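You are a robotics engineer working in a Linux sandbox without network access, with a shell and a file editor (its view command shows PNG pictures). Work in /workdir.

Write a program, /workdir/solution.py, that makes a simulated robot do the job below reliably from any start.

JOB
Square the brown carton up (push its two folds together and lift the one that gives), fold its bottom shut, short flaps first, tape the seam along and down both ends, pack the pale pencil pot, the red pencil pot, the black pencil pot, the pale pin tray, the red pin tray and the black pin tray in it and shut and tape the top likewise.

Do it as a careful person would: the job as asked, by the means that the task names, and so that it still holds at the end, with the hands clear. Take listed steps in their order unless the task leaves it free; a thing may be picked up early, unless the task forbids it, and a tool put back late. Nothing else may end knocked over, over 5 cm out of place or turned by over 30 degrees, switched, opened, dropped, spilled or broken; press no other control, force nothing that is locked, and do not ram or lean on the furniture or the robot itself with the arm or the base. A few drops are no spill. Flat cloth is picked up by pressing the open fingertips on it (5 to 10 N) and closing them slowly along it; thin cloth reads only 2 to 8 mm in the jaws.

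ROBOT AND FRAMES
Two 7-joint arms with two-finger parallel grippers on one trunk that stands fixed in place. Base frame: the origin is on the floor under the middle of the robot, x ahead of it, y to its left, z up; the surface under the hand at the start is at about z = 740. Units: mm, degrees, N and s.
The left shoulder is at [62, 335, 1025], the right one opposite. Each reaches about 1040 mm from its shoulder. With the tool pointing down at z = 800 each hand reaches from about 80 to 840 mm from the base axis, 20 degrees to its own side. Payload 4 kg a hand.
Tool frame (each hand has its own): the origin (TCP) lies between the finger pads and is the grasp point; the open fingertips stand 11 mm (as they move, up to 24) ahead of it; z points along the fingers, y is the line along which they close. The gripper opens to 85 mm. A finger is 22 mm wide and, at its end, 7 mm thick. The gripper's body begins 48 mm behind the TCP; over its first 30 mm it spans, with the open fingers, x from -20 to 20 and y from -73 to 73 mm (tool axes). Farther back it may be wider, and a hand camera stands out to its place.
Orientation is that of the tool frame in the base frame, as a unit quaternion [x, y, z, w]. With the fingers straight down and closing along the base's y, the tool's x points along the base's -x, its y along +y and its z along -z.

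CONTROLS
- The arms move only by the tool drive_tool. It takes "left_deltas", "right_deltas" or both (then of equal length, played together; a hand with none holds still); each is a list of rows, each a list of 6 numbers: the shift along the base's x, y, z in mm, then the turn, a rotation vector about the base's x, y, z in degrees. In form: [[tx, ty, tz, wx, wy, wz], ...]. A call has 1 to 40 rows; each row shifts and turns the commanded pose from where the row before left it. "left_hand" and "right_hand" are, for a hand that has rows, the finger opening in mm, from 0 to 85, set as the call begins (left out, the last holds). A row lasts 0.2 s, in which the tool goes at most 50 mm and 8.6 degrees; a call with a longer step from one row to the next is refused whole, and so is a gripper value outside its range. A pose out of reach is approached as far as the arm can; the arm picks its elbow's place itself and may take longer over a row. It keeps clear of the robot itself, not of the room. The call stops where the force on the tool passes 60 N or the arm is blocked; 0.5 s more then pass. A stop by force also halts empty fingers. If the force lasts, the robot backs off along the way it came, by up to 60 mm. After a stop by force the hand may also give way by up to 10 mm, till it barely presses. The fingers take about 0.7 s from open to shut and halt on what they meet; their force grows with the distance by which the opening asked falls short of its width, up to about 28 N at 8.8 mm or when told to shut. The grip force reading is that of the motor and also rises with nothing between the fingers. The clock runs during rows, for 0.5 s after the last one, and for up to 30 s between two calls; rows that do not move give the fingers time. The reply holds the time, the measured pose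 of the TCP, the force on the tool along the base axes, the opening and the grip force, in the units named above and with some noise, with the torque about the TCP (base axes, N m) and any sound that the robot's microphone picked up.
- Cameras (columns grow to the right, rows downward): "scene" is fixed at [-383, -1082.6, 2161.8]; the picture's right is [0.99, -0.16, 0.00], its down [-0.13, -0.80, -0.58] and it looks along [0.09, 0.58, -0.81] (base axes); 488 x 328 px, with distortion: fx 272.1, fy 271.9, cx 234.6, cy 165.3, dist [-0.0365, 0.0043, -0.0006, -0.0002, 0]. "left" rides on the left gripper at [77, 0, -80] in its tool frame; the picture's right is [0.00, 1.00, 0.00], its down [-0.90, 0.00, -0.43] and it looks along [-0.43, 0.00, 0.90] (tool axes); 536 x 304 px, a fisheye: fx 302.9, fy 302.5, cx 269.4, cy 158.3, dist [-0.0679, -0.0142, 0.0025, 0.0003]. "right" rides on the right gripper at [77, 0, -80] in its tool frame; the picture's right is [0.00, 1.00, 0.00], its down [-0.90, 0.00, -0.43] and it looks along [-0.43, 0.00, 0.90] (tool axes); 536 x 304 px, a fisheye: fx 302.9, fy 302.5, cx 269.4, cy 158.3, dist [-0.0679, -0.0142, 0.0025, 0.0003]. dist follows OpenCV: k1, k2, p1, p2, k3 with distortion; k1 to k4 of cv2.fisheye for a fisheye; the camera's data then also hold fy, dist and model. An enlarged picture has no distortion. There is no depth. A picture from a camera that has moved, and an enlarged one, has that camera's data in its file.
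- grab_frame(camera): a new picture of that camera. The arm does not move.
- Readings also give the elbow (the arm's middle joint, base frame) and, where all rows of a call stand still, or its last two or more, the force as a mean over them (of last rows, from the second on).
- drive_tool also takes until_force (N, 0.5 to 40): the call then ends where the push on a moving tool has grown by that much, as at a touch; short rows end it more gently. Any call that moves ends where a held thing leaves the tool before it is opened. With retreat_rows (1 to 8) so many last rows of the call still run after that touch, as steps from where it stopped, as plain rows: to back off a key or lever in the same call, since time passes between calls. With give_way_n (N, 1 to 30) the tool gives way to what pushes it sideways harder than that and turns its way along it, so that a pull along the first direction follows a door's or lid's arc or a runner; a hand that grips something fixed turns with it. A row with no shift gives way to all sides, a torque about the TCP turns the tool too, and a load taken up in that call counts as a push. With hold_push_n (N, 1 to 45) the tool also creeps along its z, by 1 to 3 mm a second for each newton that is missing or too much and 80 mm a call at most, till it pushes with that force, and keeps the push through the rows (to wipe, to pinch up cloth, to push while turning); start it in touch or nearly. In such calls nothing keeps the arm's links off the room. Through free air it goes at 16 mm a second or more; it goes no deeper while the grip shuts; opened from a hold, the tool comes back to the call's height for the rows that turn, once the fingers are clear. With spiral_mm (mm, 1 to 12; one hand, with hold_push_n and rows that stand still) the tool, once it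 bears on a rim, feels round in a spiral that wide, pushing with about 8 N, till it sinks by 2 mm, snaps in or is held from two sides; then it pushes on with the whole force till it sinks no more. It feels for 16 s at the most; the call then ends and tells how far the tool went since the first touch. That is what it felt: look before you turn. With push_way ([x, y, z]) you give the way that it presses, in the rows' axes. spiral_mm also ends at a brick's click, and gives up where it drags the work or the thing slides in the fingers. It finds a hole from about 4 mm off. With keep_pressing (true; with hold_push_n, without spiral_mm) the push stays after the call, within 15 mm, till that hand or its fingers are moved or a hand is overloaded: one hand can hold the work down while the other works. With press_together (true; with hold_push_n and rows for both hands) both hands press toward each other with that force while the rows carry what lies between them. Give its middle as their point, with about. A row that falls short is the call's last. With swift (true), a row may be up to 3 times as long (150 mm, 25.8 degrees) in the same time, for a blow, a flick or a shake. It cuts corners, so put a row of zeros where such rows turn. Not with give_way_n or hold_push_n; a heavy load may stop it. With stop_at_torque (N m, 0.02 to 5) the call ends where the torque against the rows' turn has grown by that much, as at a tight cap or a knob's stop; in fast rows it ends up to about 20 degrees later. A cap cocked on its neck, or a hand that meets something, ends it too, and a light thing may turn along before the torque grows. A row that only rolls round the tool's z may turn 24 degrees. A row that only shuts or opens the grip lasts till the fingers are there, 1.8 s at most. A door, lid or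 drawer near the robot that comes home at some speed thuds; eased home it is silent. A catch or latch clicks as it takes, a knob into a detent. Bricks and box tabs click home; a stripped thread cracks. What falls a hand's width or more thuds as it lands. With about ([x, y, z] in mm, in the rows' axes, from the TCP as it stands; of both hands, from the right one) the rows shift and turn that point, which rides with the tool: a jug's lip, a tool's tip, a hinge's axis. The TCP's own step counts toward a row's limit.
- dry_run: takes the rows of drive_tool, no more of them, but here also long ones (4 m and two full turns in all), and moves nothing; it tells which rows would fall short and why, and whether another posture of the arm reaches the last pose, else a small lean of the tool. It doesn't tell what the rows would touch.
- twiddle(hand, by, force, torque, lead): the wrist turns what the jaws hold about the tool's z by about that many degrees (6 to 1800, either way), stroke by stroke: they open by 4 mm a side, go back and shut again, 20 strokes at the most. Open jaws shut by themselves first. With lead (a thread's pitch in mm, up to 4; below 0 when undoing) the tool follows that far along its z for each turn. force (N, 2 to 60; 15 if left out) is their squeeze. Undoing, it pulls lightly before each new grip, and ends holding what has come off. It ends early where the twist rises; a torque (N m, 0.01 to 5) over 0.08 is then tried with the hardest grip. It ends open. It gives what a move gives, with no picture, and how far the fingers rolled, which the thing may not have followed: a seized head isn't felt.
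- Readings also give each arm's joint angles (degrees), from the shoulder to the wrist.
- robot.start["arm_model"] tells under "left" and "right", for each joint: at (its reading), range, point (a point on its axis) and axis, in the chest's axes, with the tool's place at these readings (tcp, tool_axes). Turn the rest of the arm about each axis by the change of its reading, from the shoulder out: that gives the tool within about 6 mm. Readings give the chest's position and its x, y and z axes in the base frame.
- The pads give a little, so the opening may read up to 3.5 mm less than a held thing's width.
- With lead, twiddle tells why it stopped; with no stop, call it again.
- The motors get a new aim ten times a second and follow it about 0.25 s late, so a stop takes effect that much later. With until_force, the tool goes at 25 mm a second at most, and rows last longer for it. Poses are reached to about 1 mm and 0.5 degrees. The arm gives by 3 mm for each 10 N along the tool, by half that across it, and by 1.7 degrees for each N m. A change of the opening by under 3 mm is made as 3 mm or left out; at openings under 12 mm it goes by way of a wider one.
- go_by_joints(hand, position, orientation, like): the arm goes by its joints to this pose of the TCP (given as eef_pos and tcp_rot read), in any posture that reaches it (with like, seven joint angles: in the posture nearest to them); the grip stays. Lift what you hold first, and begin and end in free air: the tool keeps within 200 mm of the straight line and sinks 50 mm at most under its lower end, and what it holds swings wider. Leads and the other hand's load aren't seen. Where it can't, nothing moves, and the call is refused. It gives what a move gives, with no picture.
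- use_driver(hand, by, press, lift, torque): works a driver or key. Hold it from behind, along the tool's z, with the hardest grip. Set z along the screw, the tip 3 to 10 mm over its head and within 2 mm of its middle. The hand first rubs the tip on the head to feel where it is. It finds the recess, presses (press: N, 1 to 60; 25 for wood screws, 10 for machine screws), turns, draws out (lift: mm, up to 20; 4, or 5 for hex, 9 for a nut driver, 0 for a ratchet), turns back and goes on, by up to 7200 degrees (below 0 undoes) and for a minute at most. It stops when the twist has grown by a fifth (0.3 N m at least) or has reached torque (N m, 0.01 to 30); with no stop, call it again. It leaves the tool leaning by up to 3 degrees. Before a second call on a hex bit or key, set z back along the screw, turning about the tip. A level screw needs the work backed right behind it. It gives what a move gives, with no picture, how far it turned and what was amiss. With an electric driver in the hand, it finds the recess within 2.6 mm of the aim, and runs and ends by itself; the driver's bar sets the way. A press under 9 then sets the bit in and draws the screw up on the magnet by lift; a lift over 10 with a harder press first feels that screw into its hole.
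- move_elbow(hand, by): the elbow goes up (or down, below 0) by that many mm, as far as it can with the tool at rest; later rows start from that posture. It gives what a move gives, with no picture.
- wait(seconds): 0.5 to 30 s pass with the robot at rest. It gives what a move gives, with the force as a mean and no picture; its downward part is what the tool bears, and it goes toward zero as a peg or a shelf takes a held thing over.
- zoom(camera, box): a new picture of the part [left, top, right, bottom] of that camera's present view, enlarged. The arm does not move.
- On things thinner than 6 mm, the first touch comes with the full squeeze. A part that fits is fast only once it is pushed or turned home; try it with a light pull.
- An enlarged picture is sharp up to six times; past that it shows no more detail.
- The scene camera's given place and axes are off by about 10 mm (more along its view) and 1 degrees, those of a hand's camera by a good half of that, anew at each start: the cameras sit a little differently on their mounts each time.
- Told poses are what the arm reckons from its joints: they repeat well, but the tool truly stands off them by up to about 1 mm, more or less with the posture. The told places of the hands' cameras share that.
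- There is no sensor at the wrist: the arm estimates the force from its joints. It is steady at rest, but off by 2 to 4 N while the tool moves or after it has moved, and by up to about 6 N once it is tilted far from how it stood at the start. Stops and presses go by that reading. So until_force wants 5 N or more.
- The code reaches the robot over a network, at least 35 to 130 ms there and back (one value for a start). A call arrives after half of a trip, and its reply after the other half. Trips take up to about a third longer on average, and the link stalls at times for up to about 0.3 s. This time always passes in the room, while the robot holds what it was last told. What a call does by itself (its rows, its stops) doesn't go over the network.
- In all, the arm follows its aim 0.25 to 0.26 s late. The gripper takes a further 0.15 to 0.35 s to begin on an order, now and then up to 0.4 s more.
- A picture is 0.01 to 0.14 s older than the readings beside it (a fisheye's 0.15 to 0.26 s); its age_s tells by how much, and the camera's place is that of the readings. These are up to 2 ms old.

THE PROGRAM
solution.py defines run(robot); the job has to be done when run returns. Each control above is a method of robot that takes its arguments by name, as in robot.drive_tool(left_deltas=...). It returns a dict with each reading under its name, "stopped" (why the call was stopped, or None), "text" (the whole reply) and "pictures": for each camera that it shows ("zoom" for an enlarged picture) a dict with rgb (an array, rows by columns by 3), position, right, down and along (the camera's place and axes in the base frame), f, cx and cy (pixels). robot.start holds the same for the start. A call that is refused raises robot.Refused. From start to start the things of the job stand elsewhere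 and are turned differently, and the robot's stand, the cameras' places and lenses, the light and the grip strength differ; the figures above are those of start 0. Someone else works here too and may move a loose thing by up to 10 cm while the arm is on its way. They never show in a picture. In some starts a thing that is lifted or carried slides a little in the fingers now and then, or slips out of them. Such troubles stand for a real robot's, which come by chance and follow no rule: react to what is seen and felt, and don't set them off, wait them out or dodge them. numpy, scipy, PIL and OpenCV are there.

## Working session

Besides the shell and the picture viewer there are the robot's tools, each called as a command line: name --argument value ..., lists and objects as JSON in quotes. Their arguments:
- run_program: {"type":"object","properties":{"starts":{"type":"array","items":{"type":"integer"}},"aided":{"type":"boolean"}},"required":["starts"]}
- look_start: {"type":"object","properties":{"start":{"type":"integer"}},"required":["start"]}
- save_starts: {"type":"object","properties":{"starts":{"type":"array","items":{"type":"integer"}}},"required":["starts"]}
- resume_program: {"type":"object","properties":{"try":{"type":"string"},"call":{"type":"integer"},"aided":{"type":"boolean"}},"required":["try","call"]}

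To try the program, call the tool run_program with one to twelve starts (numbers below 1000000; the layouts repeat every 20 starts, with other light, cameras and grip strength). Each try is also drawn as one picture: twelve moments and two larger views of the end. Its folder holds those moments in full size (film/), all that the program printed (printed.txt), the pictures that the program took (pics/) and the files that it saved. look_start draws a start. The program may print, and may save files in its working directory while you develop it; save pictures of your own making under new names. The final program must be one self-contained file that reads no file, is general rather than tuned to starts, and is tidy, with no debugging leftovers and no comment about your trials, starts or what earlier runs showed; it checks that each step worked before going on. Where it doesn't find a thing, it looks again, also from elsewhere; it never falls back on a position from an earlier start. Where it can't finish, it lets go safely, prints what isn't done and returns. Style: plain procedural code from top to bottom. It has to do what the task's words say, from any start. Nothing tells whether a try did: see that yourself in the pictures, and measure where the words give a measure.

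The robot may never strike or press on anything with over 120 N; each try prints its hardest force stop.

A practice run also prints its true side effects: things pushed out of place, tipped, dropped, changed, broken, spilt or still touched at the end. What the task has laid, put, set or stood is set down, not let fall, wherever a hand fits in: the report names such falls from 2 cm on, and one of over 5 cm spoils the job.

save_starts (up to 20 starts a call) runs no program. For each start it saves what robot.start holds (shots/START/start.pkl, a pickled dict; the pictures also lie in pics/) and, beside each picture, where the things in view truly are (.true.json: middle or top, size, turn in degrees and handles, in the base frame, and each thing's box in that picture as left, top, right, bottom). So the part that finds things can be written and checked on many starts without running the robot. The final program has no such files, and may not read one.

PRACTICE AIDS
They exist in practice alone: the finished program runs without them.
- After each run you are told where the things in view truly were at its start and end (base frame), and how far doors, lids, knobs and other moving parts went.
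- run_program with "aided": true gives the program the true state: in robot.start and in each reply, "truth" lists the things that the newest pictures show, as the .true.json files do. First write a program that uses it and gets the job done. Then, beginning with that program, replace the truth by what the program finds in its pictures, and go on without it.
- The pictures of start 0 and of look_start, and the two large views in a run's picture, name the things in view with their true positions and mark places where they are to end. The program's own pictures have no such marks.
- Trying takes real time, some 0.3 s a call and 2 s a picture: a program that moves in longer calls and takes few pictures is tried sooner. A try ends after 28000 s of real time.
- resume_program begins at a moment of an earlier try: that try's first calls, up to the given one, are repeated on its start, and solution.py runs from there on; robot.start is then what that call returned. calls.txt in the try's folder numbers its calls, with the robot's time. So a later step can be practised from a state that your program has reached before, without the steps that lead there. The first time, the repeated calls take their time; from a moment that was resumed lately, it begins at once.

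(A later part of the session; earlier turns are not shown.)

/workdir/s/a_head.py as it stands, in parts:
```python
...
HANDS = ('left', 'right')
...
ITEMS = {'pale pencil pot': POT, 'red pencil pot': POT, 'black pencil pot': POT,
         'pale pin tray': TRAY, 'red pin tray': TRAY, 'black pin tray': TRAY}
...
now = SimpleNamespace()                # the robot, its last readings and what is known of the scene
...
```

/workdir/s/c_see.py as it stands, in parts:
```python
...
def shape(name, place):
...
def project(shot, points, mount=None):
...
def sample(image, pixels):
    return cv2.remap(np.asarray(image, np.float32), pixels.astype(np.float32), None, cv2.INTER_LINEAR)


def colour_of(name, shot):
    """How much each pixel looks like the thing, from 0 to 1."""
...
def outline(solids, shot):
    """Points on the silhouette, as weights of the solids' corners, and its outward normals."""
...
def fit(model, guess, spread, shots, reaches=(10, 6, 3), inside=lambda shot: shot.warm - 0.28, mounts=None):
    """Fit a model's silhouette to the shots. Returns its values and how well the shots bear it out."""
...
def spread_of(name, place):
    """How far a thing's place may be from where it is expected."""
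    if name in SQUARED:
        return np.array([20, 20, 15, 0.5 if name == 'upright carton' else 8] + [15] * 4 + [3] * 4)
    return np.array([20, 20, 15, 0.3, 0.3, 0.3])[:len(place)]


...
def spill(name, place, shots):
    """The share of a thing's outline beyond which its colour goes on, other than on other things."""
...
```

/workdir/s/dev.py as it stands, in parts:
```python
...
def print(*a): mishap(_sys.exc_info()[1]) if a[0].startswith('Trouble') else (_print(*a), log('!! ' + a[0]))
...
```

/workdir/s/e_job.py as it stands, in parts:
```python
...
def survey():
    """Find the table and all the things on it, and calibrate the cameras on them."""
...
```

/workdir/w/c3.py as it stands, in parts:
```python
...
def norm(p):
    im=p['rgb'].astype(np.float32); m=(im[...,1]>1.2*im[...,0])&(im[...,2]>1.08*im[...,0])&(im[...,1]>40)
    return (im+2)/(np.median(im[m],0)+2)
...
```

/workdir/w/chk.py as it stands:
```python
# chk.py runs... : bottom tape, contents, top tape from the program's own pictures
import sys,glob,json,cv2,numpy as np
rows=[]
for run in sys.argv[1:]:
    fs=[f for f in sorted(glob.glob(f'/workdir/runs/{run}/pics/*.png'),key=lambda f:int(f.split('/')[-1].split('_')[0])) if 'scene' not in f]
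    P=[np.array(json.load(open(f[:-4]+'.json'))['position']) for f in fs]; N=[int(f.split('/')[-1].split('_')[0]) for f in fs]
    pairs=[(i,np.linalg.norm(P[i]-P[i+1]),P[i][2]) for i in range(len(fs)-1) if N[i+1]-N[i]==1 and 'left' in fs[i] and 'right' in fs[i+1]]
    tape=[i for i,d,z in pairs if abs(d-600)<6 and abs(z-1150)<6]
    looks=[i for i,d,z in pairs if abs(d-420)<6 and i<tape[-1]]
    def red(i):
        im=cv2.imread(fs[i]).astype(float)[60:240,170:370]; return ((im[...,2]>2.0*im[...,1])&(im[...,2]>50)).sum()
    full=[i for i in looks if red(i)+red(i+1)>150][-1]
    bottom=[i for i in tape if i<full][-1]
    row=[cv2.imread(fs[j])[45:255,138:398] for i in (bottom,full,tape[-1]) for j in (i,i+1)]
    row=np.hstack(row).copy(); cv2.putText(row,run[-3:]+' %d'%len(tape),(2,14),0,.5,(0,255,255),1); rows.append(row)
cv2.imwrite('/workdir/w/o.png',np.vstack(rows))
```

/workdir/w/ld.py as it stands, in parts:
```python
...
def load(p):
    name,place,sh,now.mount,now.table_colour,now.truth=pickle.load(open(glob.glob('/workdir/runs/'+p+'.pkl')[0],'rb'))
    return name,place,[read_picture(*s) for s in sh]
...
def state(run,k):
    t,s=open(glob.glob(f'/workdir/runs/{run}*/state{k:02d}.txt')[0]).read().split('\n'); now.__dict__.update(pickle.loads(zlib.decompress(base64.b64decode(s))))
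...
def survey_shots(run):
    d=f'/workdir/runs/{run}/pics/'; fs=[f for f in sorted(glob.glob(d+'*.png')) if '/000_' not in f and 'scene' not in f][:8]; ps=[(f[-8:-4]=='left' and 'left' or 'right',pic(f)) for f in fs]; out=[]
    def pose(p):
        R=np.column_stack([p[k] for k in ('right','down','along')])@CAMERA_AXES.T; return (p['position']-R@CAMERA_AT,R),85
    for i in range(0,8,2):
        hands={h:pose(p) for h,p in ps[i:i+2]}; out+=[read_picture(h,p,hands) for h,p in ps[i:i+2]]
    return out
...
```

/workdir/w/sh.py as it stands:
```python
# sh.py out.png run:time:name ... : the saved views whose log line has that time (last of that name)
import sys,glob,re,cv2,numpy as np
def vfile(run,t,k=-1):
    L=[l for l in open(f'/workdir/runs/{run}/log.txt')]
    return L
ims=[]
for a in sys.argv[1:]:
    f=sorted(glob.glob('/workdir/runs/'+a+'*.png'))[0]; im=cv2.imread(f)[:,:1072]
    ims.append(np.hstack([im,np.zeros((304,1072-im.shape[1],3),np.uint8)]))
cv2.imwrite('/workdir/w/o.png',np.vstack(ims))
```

View /workdir/w/o1.png

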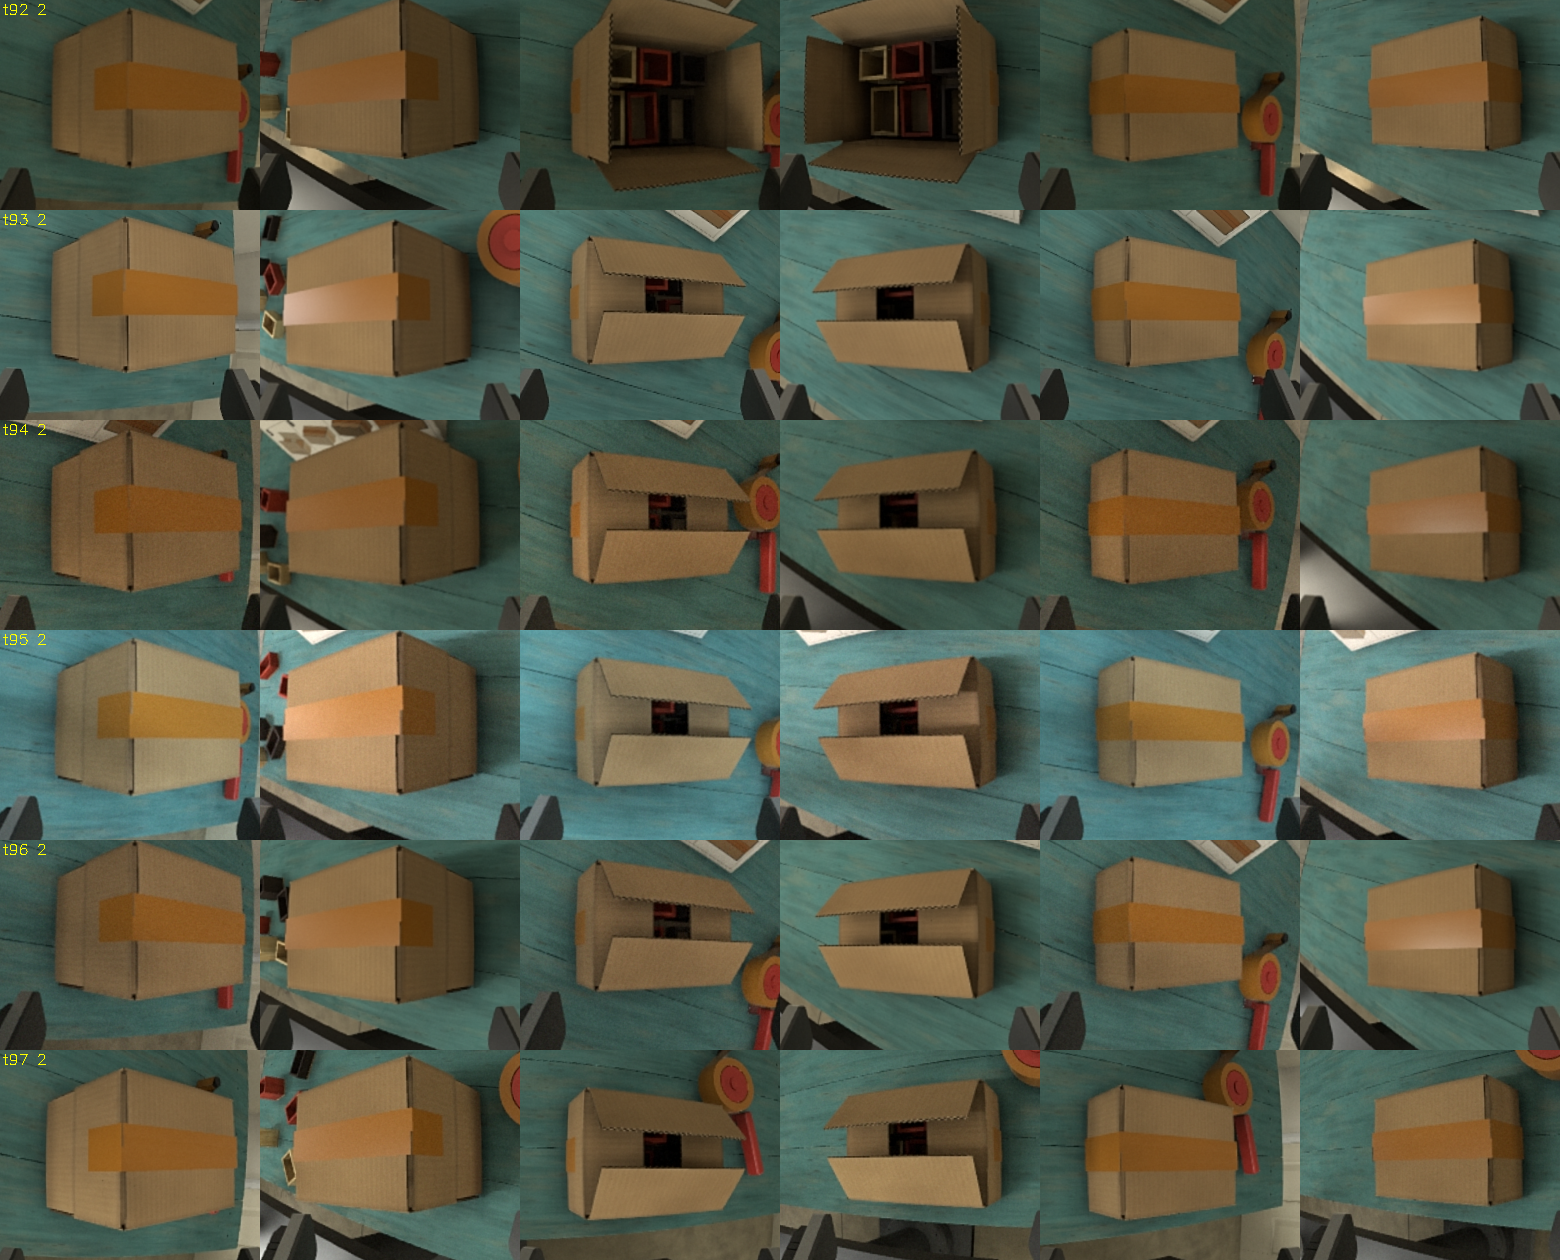

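View /workdir/w/o.png

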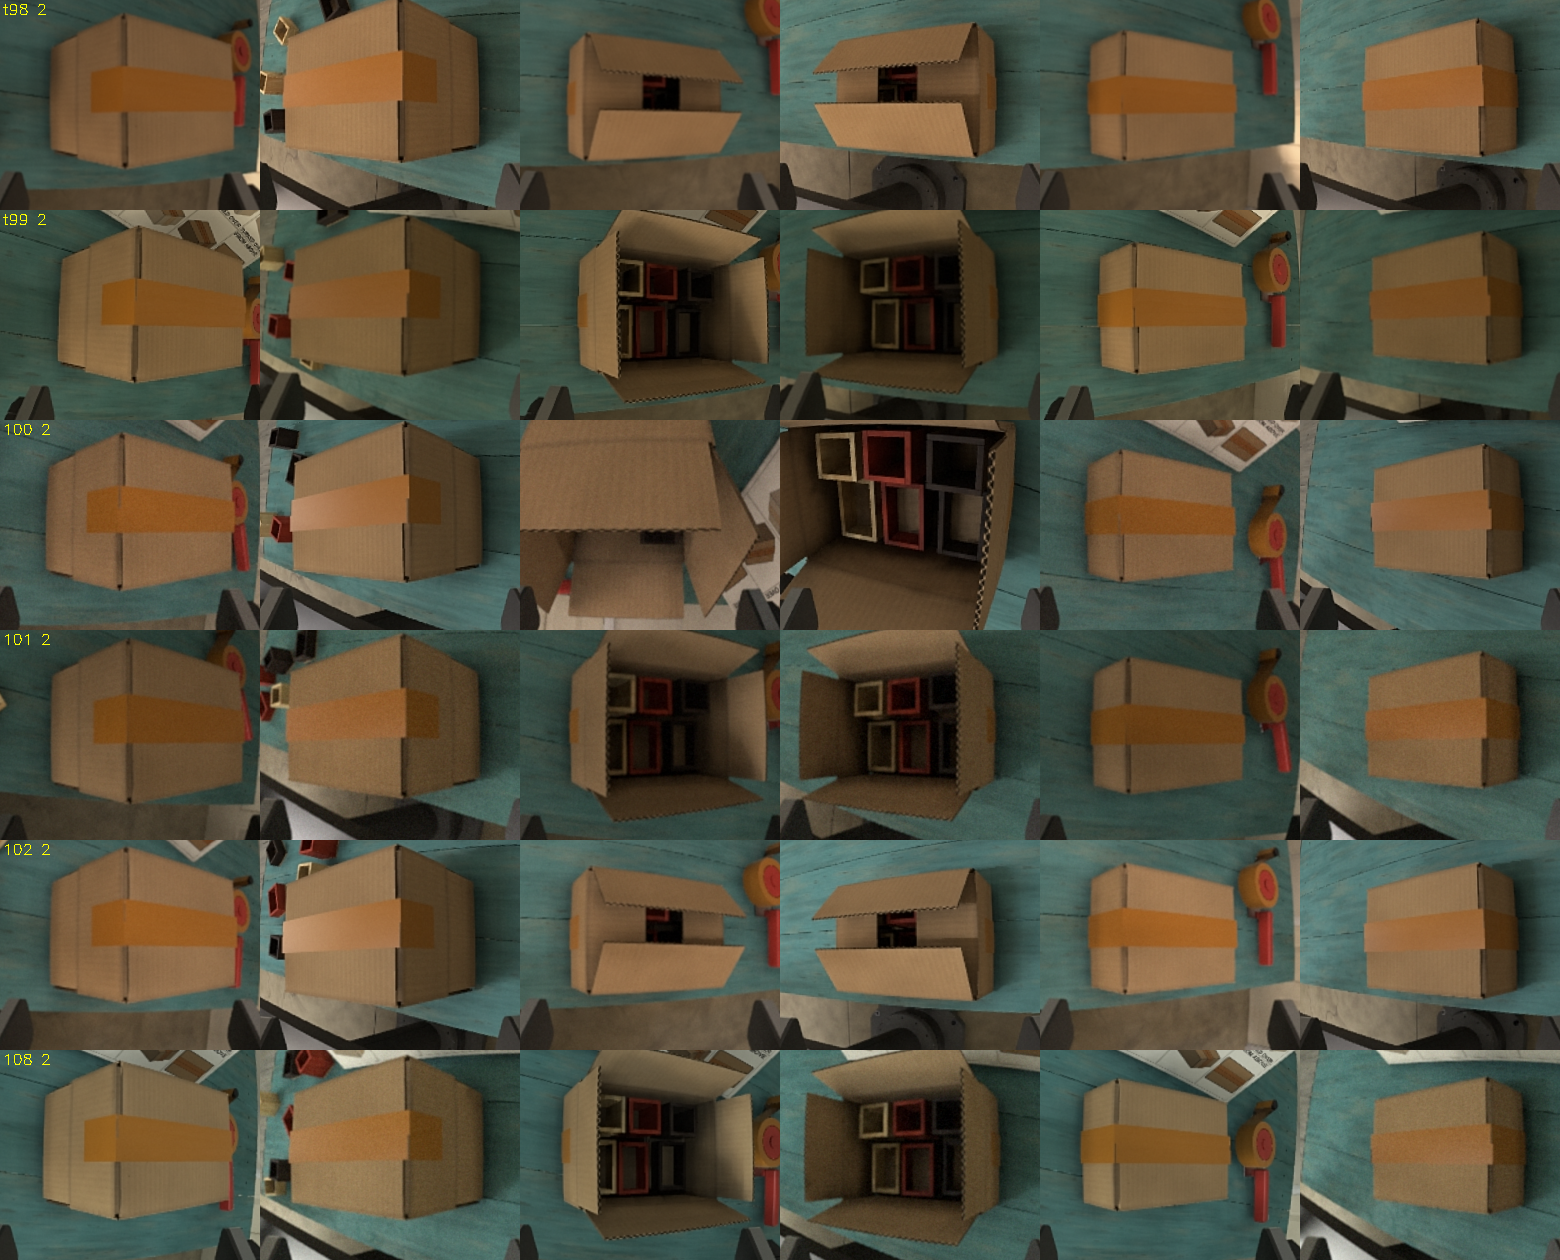

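```bash
cd /workdir/w; python3 - <<'E'
s=open('chk.py').read()
s=s.replace("if abs(d-420)<6 and i<tape[-1]]","if abs(d-420)<6 and abs(z-1200)<6 and i<tape[-1]]")
s=s.replace("im=cv2.imread(fs[i]).astype(float)[60:240,170:370]; return ((im[...,2]>2.0*im[...,1])&(im[...,2]>50)).sum()","im=cv2.imread(fs[i]).astype(float)[80:220,200:340]; return ((im[...,2]>2.0*im[...,1])&(im[...,2]>25)).sum()*(np.median(im.mean(2))<0.62*np.median(cv2.imread(fs[i]).mean(2)))")
open('chk.py','w').write(s)
E
python3 chk.py 087_start93 087_start94 087_start95 087_start96 087_start97 087_start98 087_start102; python3 -c "
import cv2,numpy as np
im=cv2.imread('o.png'); r=[np.clip(im[i*210:(i+1)*210,520:1040]*1.7,0,255).astype('uint8') for i in range(7)]; r+=[r[0]*0]*2
cv2.imwrite('o.png',np.vstack([np.hstack(r[i:i+3]) for i in (0,3,6)]))"; grep -n "" ../runs/087_start99/calls.txt | sed -n 255,300p | awk '{printf "%s %s %s | ",$1,$2,$4}'; ls ../runs/087_start99/pics/*.png | sed 's/.*\///' | tr '\n' ' '
```

```text
255:255 638.9 grab_frame | 256:256 639.0 grab_frame | 257:257 640.9 drive_tool | 258:258 642.5 go_by_joints | 259:259 644.1 drive_tool | 260:260 644.2 grab_frame | 261:261 644.3 grab_frame | 262:262 650.8 drive_tool | 263:263 653.0 drive_tool | 264:264 654.2 drive_tool | 265:265 655.7 drive_tool | 266:266 657.1 drive_tool | 267:267 658.5 drive_tool | 268:268 660.0 drive_tool | 269:269 661.4 drive_tool | 270:270 662.8 drive_tool | 271:271 664.2 drive_tool | 272:272 665.6 drive_tool | 273:273 666.6 drive_tool | 274:274 668.0 drive_tool | 275:275 670.4 drive_tool | 276:276 673.8 go_by_joints | 277:277 677.4 drive_tool | 278:278 678.4 drive_tool | 279:279 678.5 grab_frame | 280:280 678.5 grab_frame | 281:281 684.8 drive_tool | 282:282 693.0 go_by_joints | 283:283 699.0 drive_tool | 284:284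 699.1 grab_frame | 285:285 699.1 grab_frame | 286:286 701.1 drive_tool | 287:287 704.7 drive_tool | 288:288 707.6 drive_tool | 289:289 708.8 drive_tool | 290:290 719.4 go_by_joints | 291:291 727.5 go_by_joints | 292:292 728.7 drive_tool | 293:293 729.6 drive_tool | 294:294 729.7 grab_frame | 295:295 729.8 grab_frame | 296:296 731.2 drive_tool | 297:297 736.4 drive_tool | 298:298 737.2 drive_tool | 299:299 753.2 go_by_joints | 300:300 754.9 drive_tool | 000_left.png 000_right.png 000_scene.png 006_left.png 007_right.png 010_left.png 011_right.png 013_left.png 014_right.png 017_left.png 018_right.png 022_right.png 030_left.png 031_right.png 035_left.png 036_right.png 038_left.png 039_right.png 053_left.png 054_right.png 062_left.png 063_right.png 088_left.png 089_right.png 093_left.png 094_right.png 099_left.png 100_right.png 119_left.png 120_right.png 125_right.png 127_right.png 146_left.png 147_right.png 153_right.png 155_right.png 160_right.png 162_right.png 168_right.png 172_left.png 190_right.png 210_right.png 228_left.png 229_right.png 236_right.png 238_right.png 243_left.png 244_right.png 247_right.png 249_right.png 256_right.png 262_left.png 263_right.png 290_left.png 291_right.png 297_left.png 298_right.png 302_left.png 303_right.png 322_left.png 323_right.png 327_left.png 328_right.png 338_left.png 339_right.png 345_right.png 347_right.png 362_left.png 363_right.png 368_right.png 376_left.png 382_right.png 384_right.png 388_right.png 400_right.png 402_right.png 406_right.png 418_right.png 420_right.png 424_right.png 435_right.png 437_right.png 441_right.png 451_right.png 453_right.png 470_left.png 471_right.png 478_right.png 480_right.png 484_right.png 486_right.png 491_right.png 501_right.png 503_right.png 507_right.png 519_left.png 520_right.png 524_left.png 525_right.png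 541_left.png 542_right.png 546_right.png 548_right.png 553_right.png 556_left.png 573_right.png 592_right.png 596_right.png 602_left.png 603_right.png 
```

View /workdir/w/o.png

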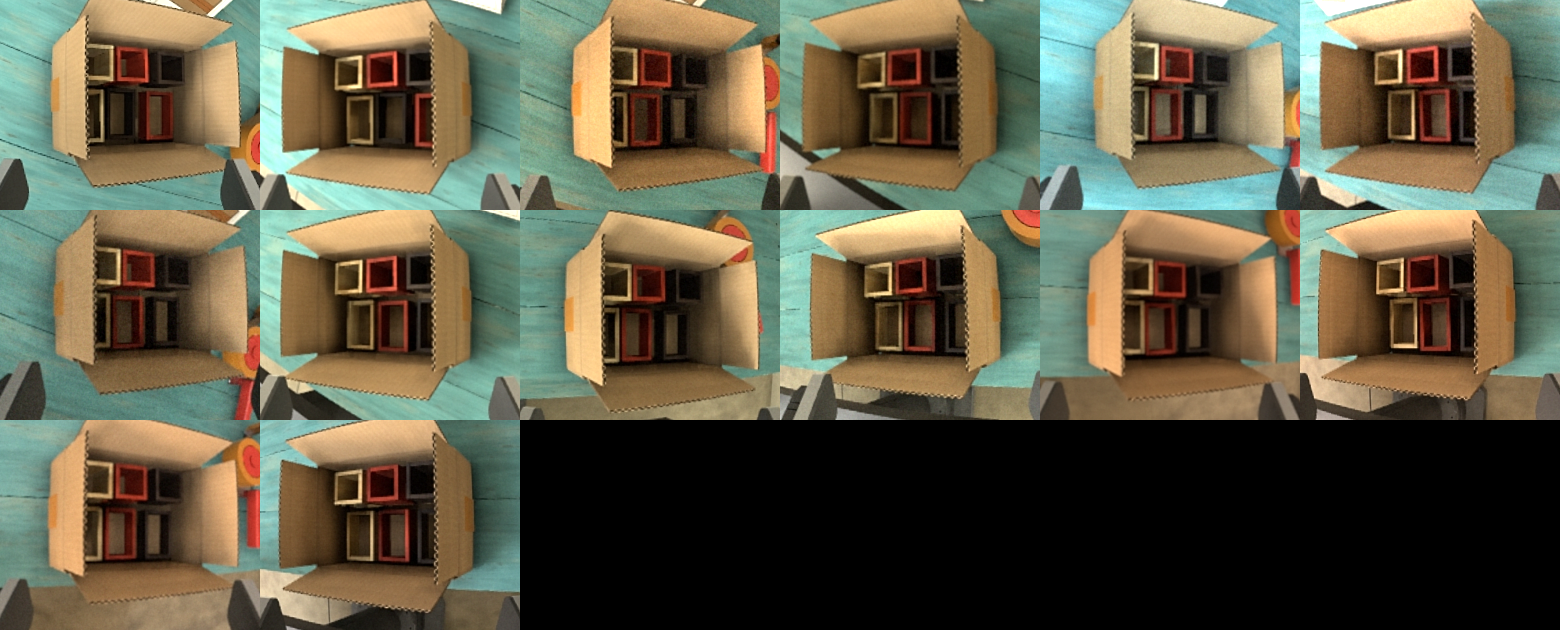

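```bash
cd /workdir/w; cat > sheet.py <<'E'
# sheet.py run from to [scale]: the program's pictures numbered from..to
import sys,glob,cv2,numpy as np
fs=[f for f in sorted(glob.glob(f'/workdir/runs/{sys.argv[1]}/pics/*.png')) if int(sys.argv[2])<=int(f.split('/')[-1].split('_')[0])<=int(sys.argv[3]) and 'scene' not in f]
n=int(sys.argv[4]) if len(sys.argv)>4 else 5; w=1600//n; h=w*304//536; ims=[]
for f in fs:
    im=cv2.resize(cv2.imread(f),(w,h),interpolation=cv2.INTER_AREA); cv2.putText(im,f.split('/')[-1][:-4],(2,14),0,.5,(0,255,255),1); ims.append(im)
ims+=[ims[0]*0]*(-len(ims)%n)
cv2.imwrite('/workdir/w/o.png',np.vstack([np.hstack(ims[i:i+n]) for i in range(0,len(ims),n)]))
E
ls ../runs/087_start93/pics/*.png | sed 's/.*\///;s/.png//' | tr '\n' ' '; python3 sheet.py 087_start93 335 462
```

```text
000_left 000_right 000_scene 006_left 007_right 010_left 011_right 014_left 015_right 017_left 018_right 022_right 024_right 032_right 036_right 043_left 045_right 049_left 050_right 052_left 053_right 067_left 068_right 075_left 076_right 099_left 100_right 104_left 105_right 110_left 111_right 128_left 129_right 134_right 136_right 142_right 145_left 164_right 183_right 187_right 194_left 195_right 201_left 202_right 222_left 223_right 227_left 228_right 247_left 248_right 252_left 253_right 262_left 263_right 270_right 272_right 276_right 291_left 293_left 309_right 311_right 315_right 329_left 331_left 347_right 349_right 353_right 364_right 366_right 370_right 383_left 387_left 389_left 404_right 406_right 410_right 423_left 428_left 434_right 436_right 441_right 453_left 454_right 459_left 460_right 475_left 476_right 481_right 483_right 488_right 491_left 507_right 524_right 528_right 535_left 536_right 539_right 541_right 547_right 
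```

View /workdir/w/o.png

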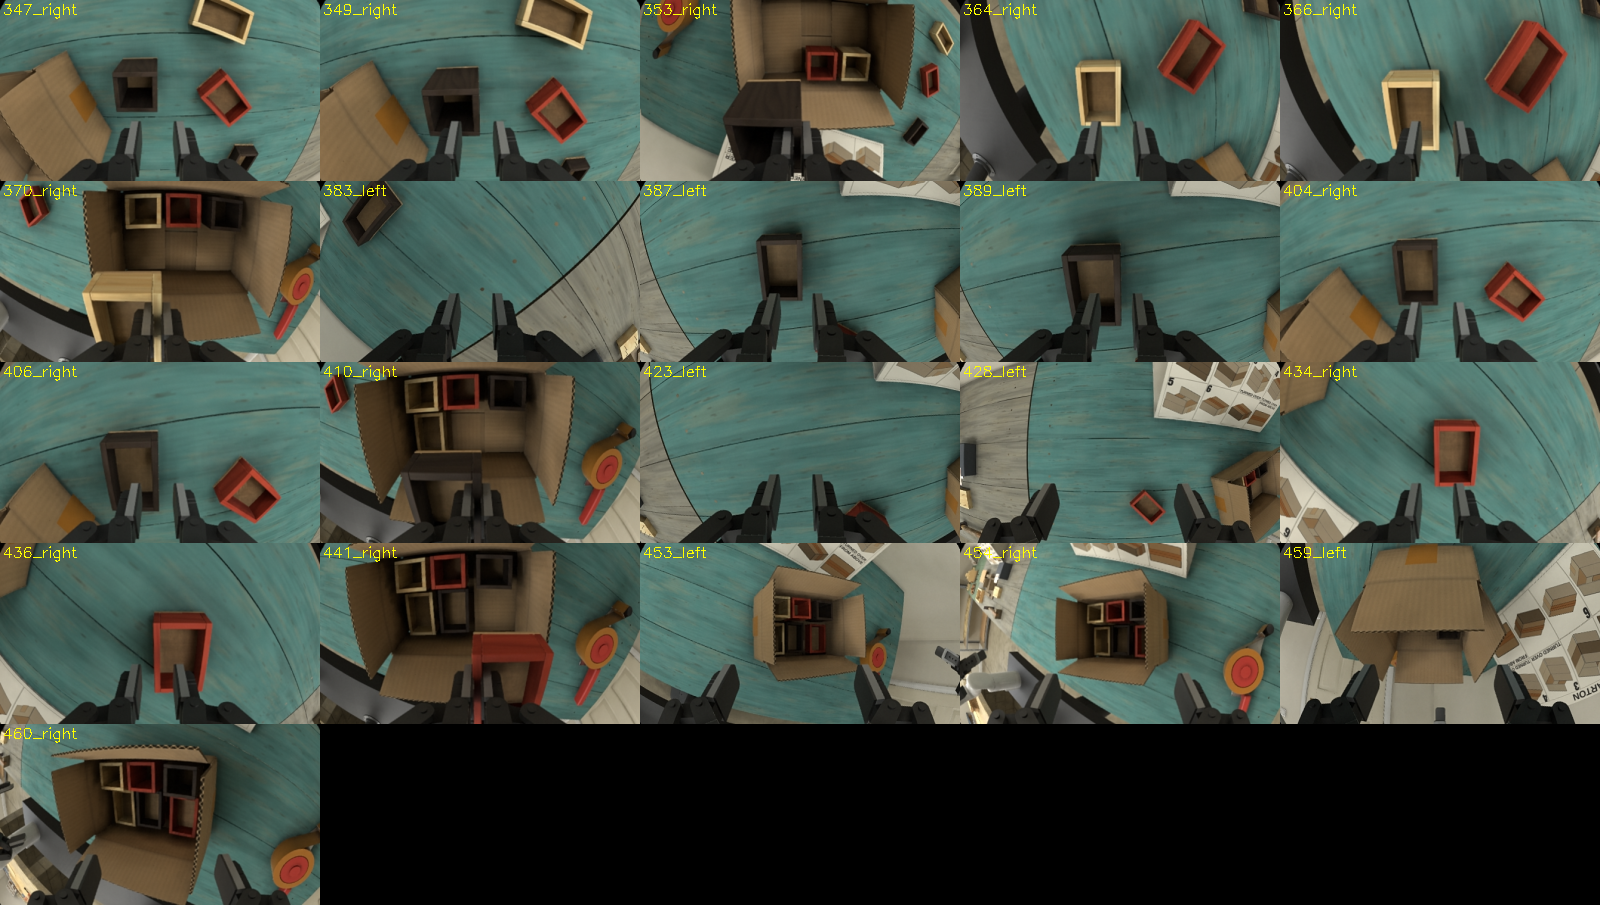

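```bash
cd /workdir/w; cat > t30.py <<'E'
import ld
from ld import *
now.mount={h:np.zeros(6) for h in HANDS}; now.table_colour={}
old=ld.locate
def loc(name,*a,**k):
    r=old(name,*a,**k); print('  ',name,r[0].round(),round(r[1],2)); return r
ld.locate=loc; ld.look_at=lambda n: print('LOOK',n)
olds=ld.search
def se(name,*a):
    r=olds(name,*a); 
    if 'red' in name: print(name,[p.round() for p in r])
    return r
ld.search=se
shots=survey_shots('087_start93'); ld.shoot_whole_table=lambda: shots; survey()
for p in ([477,131,-136.],[601,335,-49.]):
  for name in ('red pin tray','red pencil pot'):
    q,s=fit(lambda p: shape(name,p),np.array(p),spread_of(name,p),shots,(12,8,4,3)); print(name,q,s,spill(name,q,shots))
E
OMP_NUM_THREADS=1 python3 t30.py; python3 sheet.py 087_start93 6 24 3
```

```text
red pencil pot [array([590., 315., -45.]), array([590., 315.,  45.]), array([592., 318., -15.])]
red pin tray [array([602., 335.,  50.]), array([598., 338.,  80.]), array([598., 340., -90.])]
   flat carton [ 386. -154.  -78.] 0.94
   tape gun [ 450. -388.   -8.] 0.95
   leaflet [ 803. -103.  -93.] 0.95
   pale pencil pot [414. 232.  64.] 0.99
red pencil pot [array([590., 320., -45.]), array([590., 320.,  45.]), array([592., 312., -15.])]
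   red pencil pot [601. 336. -48.] 1.0
   black pencil pot [517. 230.  -1.] 0.97
   pale pin tray [351. 116.  73.] 0.99
red pin tray [array([602., 340.,  50.]), array([600., 342.,  80.]), array([600., 340., -90.])]
   red pin tray [610. 346.  45.] 0.76
   black pin tray [638. 199. -10.] 0.93
red pin tray [ 477.83  132.3  -136.18] 1.0 0.0
red pencil pot [ 478.89  133.64 -136.62] 0.631578947368421 0.19018188
red pin tray [606.91 330.94 -47.14] 0.4074074074074074 0.0
red pencil pot [601.47 335.82 -48.46] 1.0 0.0
```

View /workdir/w/o.png

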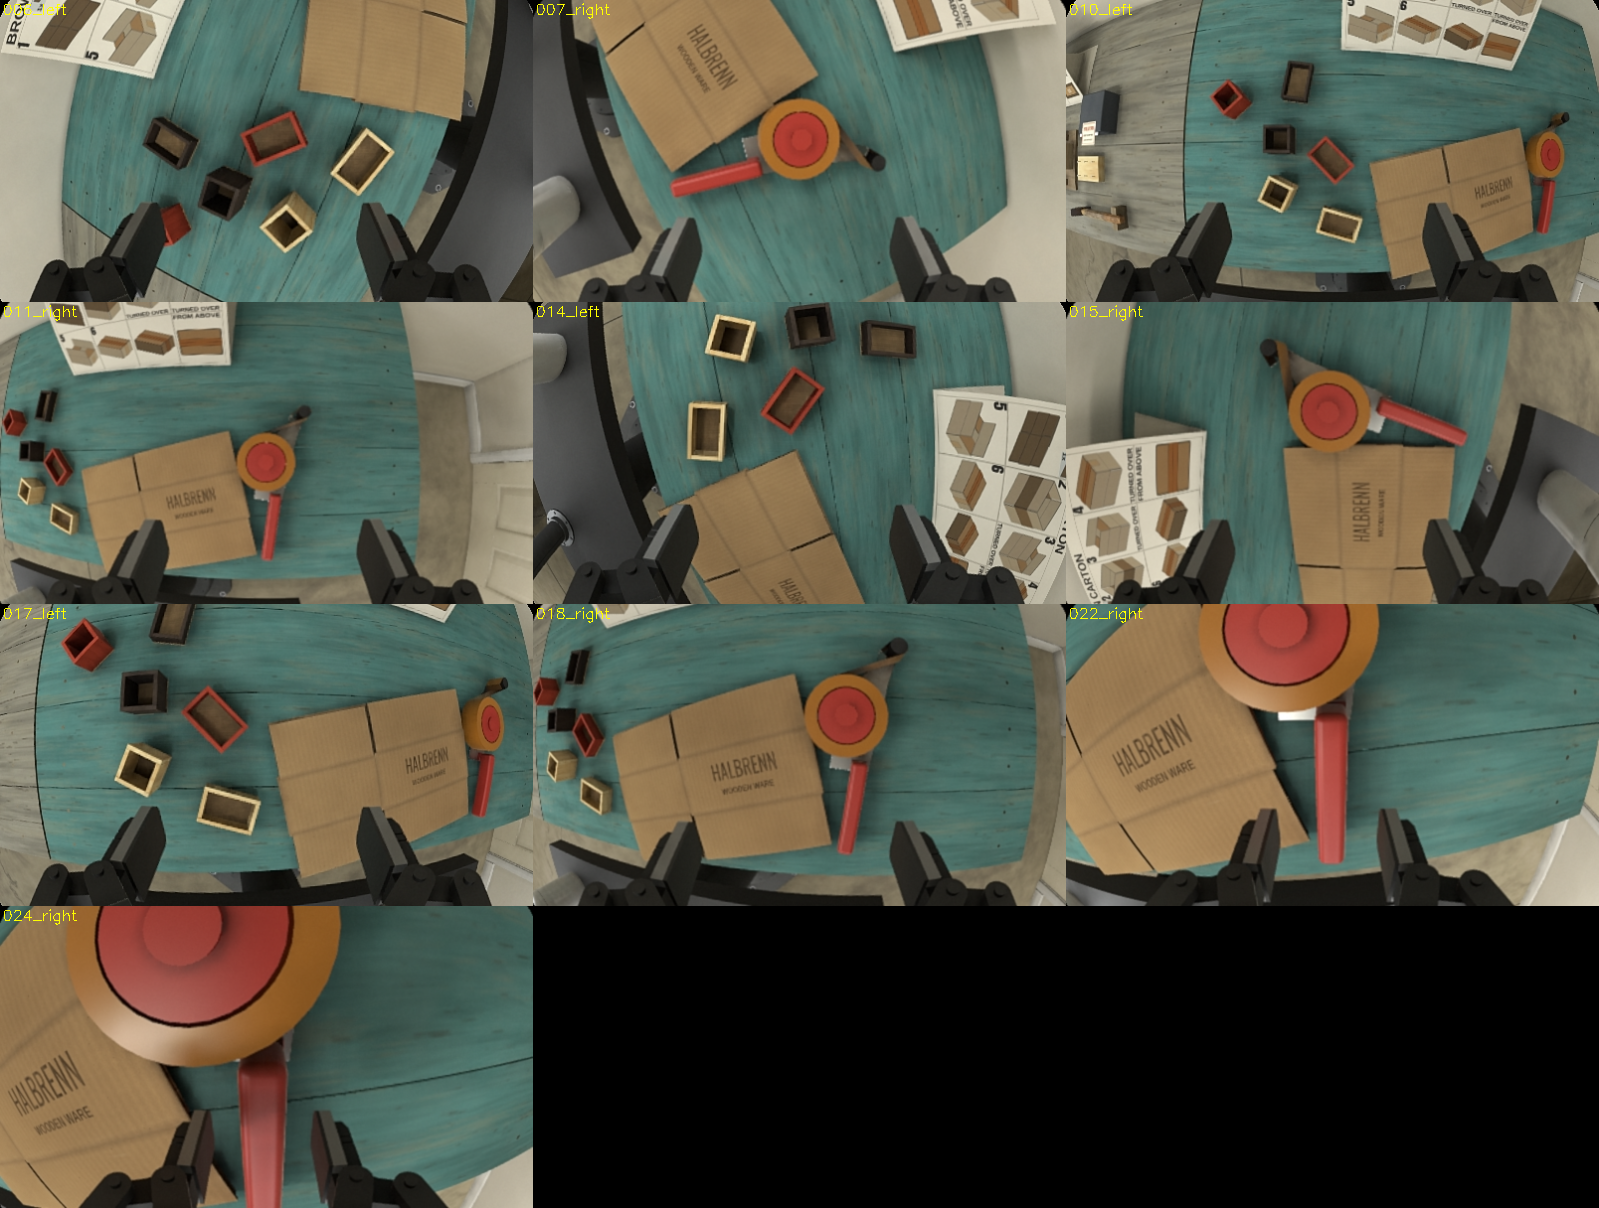

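```bash
cd /workdir/w; cat > t31.py <<'E'
from ld import *
def own(name,place,shots):
    solids=shape(name,place); vals=[]
    for shot in shots:
        weights,normals=outline(solids,shot); px=project(shot,weights@np.vstack(solids))[None]
        vals.append([sample(colour_of(c,shot)*shot.clear,px-2*normals).sum() for c in ('pale','red','black')]+[sample(shot.clear,px-2*normals).sum()])
    v=np.sum(vals,0); return v[:3]/max(v[3],1)
R={c:[] for c in ('pale','red','black')}; SP=[]
for f in sorted(glob.glob('/workdir/runs/08[136]*/v*_*p[ie]n*.png'))[::2]:
    run=f.split('/')[-2]; name,place,shots=load(run+'/'+f.split('/')[-1][:4])
    t=[t for t in now.truth if t['name']==name]
    if not t or np.linalg.norm(place[:2]-t[0]['centre'][:2])>4: continue
    R[name.split()[0]].append((*own(name,place,shots),f[14:33]))
    if len(place)==3 and t[0]['tilt']<5:
        try: state(run,8+list(ITEMS).index(name)); SP.append((round(float(spill(name,place,shots)),2),name,f[14:33]))
        except IndexError: pass
for c,v in R.items():
    a=np.array([x[:3] for x in v]); k=list(R).index(c); print(c,len(a),'own min/1%/med',a[:,k].min().round(2),np.percentile(a[:,k],[2,50]),'others max',a.max(0), v[(a[:,k]-np.delete(a,k,1).max(1)).argmin()])
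print(sorted(SP)[-12:])
E
time OMP_NUM_THREADS=1 python3 t31.py
```

```text
pale 165 own min/1%/med 0.34 [0.43 0.83] others max [1.   0.   0.34] (np.float32(0.33753023), np.float32(0.0), np.float32(0.2986039), '086_start86/v088_pa')
red 143 own min/1%/med 0.0 [0.   0.61] others max [1.   0.99 0.33] (np.float32(0.9993536), np.float32(0.0), np.float32(0.0), '086_start85/v194_re')
black 98 own min/1%/med 0.43 [0.48 0.73] others max [0.24 0.   0.99] (np.float32(0.004723348), np.float32(0.0), np.float32(0.42530778), '086_start87/v079_bl')
[(0.0, 'red pin tray', '086_start86/v099_re'), (0.0, 'red pin tray', '086_start86/v102_re'), (0.0, 'red pin tray', '086_start87/v074_re'), (0.0, 'red pin tray', '086_start90/v067_re'), (0.0, 'red pin tray', '086_start90/v069_re'), (0.01, 'black pencil pot', '081_start50/v043_bl'), (0.01, 'black pencil pot', '081_start52/v046_bl'), (0.01, 'black pencil pot', '081_start58/v043_bl'), (0.01, 'black pencil pot', '083_start78/v045_bl'), (0.01, 'pale pencil pot', '083_start64/v042_pa'), (0.01, 'pale pencil pot', '083_start67/v036_pa'), (0.08, 'pale pencil pot', '083_start67/v038_pa')]
real	0m9.884s
user	0m9.185s
sys	0m0.375s
```

```bash
cd /workdir/w; cat >> t31.py <<'E'
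for x in sorted(R['red'],key=lambda x:x[1])[:14]: print(np.round(x[:3],2),x[3])
print(sorted(round(float(x[2]),2) for x in R['pale'])[-8:], sorted(round(float(x[0]),2) for x in R['black'])[-8:])
E
OMP_NUM_THREADS=1 python3 t31.py | tail -15; python3 sh.py 086_start85/v194 086_start86/v088
```

```text
[0.96 0.   0.  ] 086_start85/v127_re
[0.98 0.   0.  ] 086_start85/v129_re
[0.99 0.   0.  ] 086_start85/v131_re
[0.99 0.   0.  ] 086_start85/v139_re
[0.95 0.   0.  ] 086_start85/v144_re
[0.99 0.   0.  ] 086_start85/v148_re
[0.97 0.   0.  ] 086_start85/v150_re
[0.98 0.   0.  ] 086_start85/v154_re
[0.99 0.   0.  ] 086_start85/v156_re
[0.99 0.   0.  ] 086_start85/v158_re
[0.98 0.   0.  ] 086_start85/v161_re
[0.96 0.   0.  ] 086_start85/v163_re
[0.98 0.   0.  ] 086_start85/v167_re
[0.98 0.   0.  ] 086_start85/v171_re
[0.26, 0.28, 0.28, 0.29, 0.29, 0.3, 0.32, 0.34] [0.08, 0.08, 0.12, 0.14, 0.17, 0.21, 0.23, 0.24]
```

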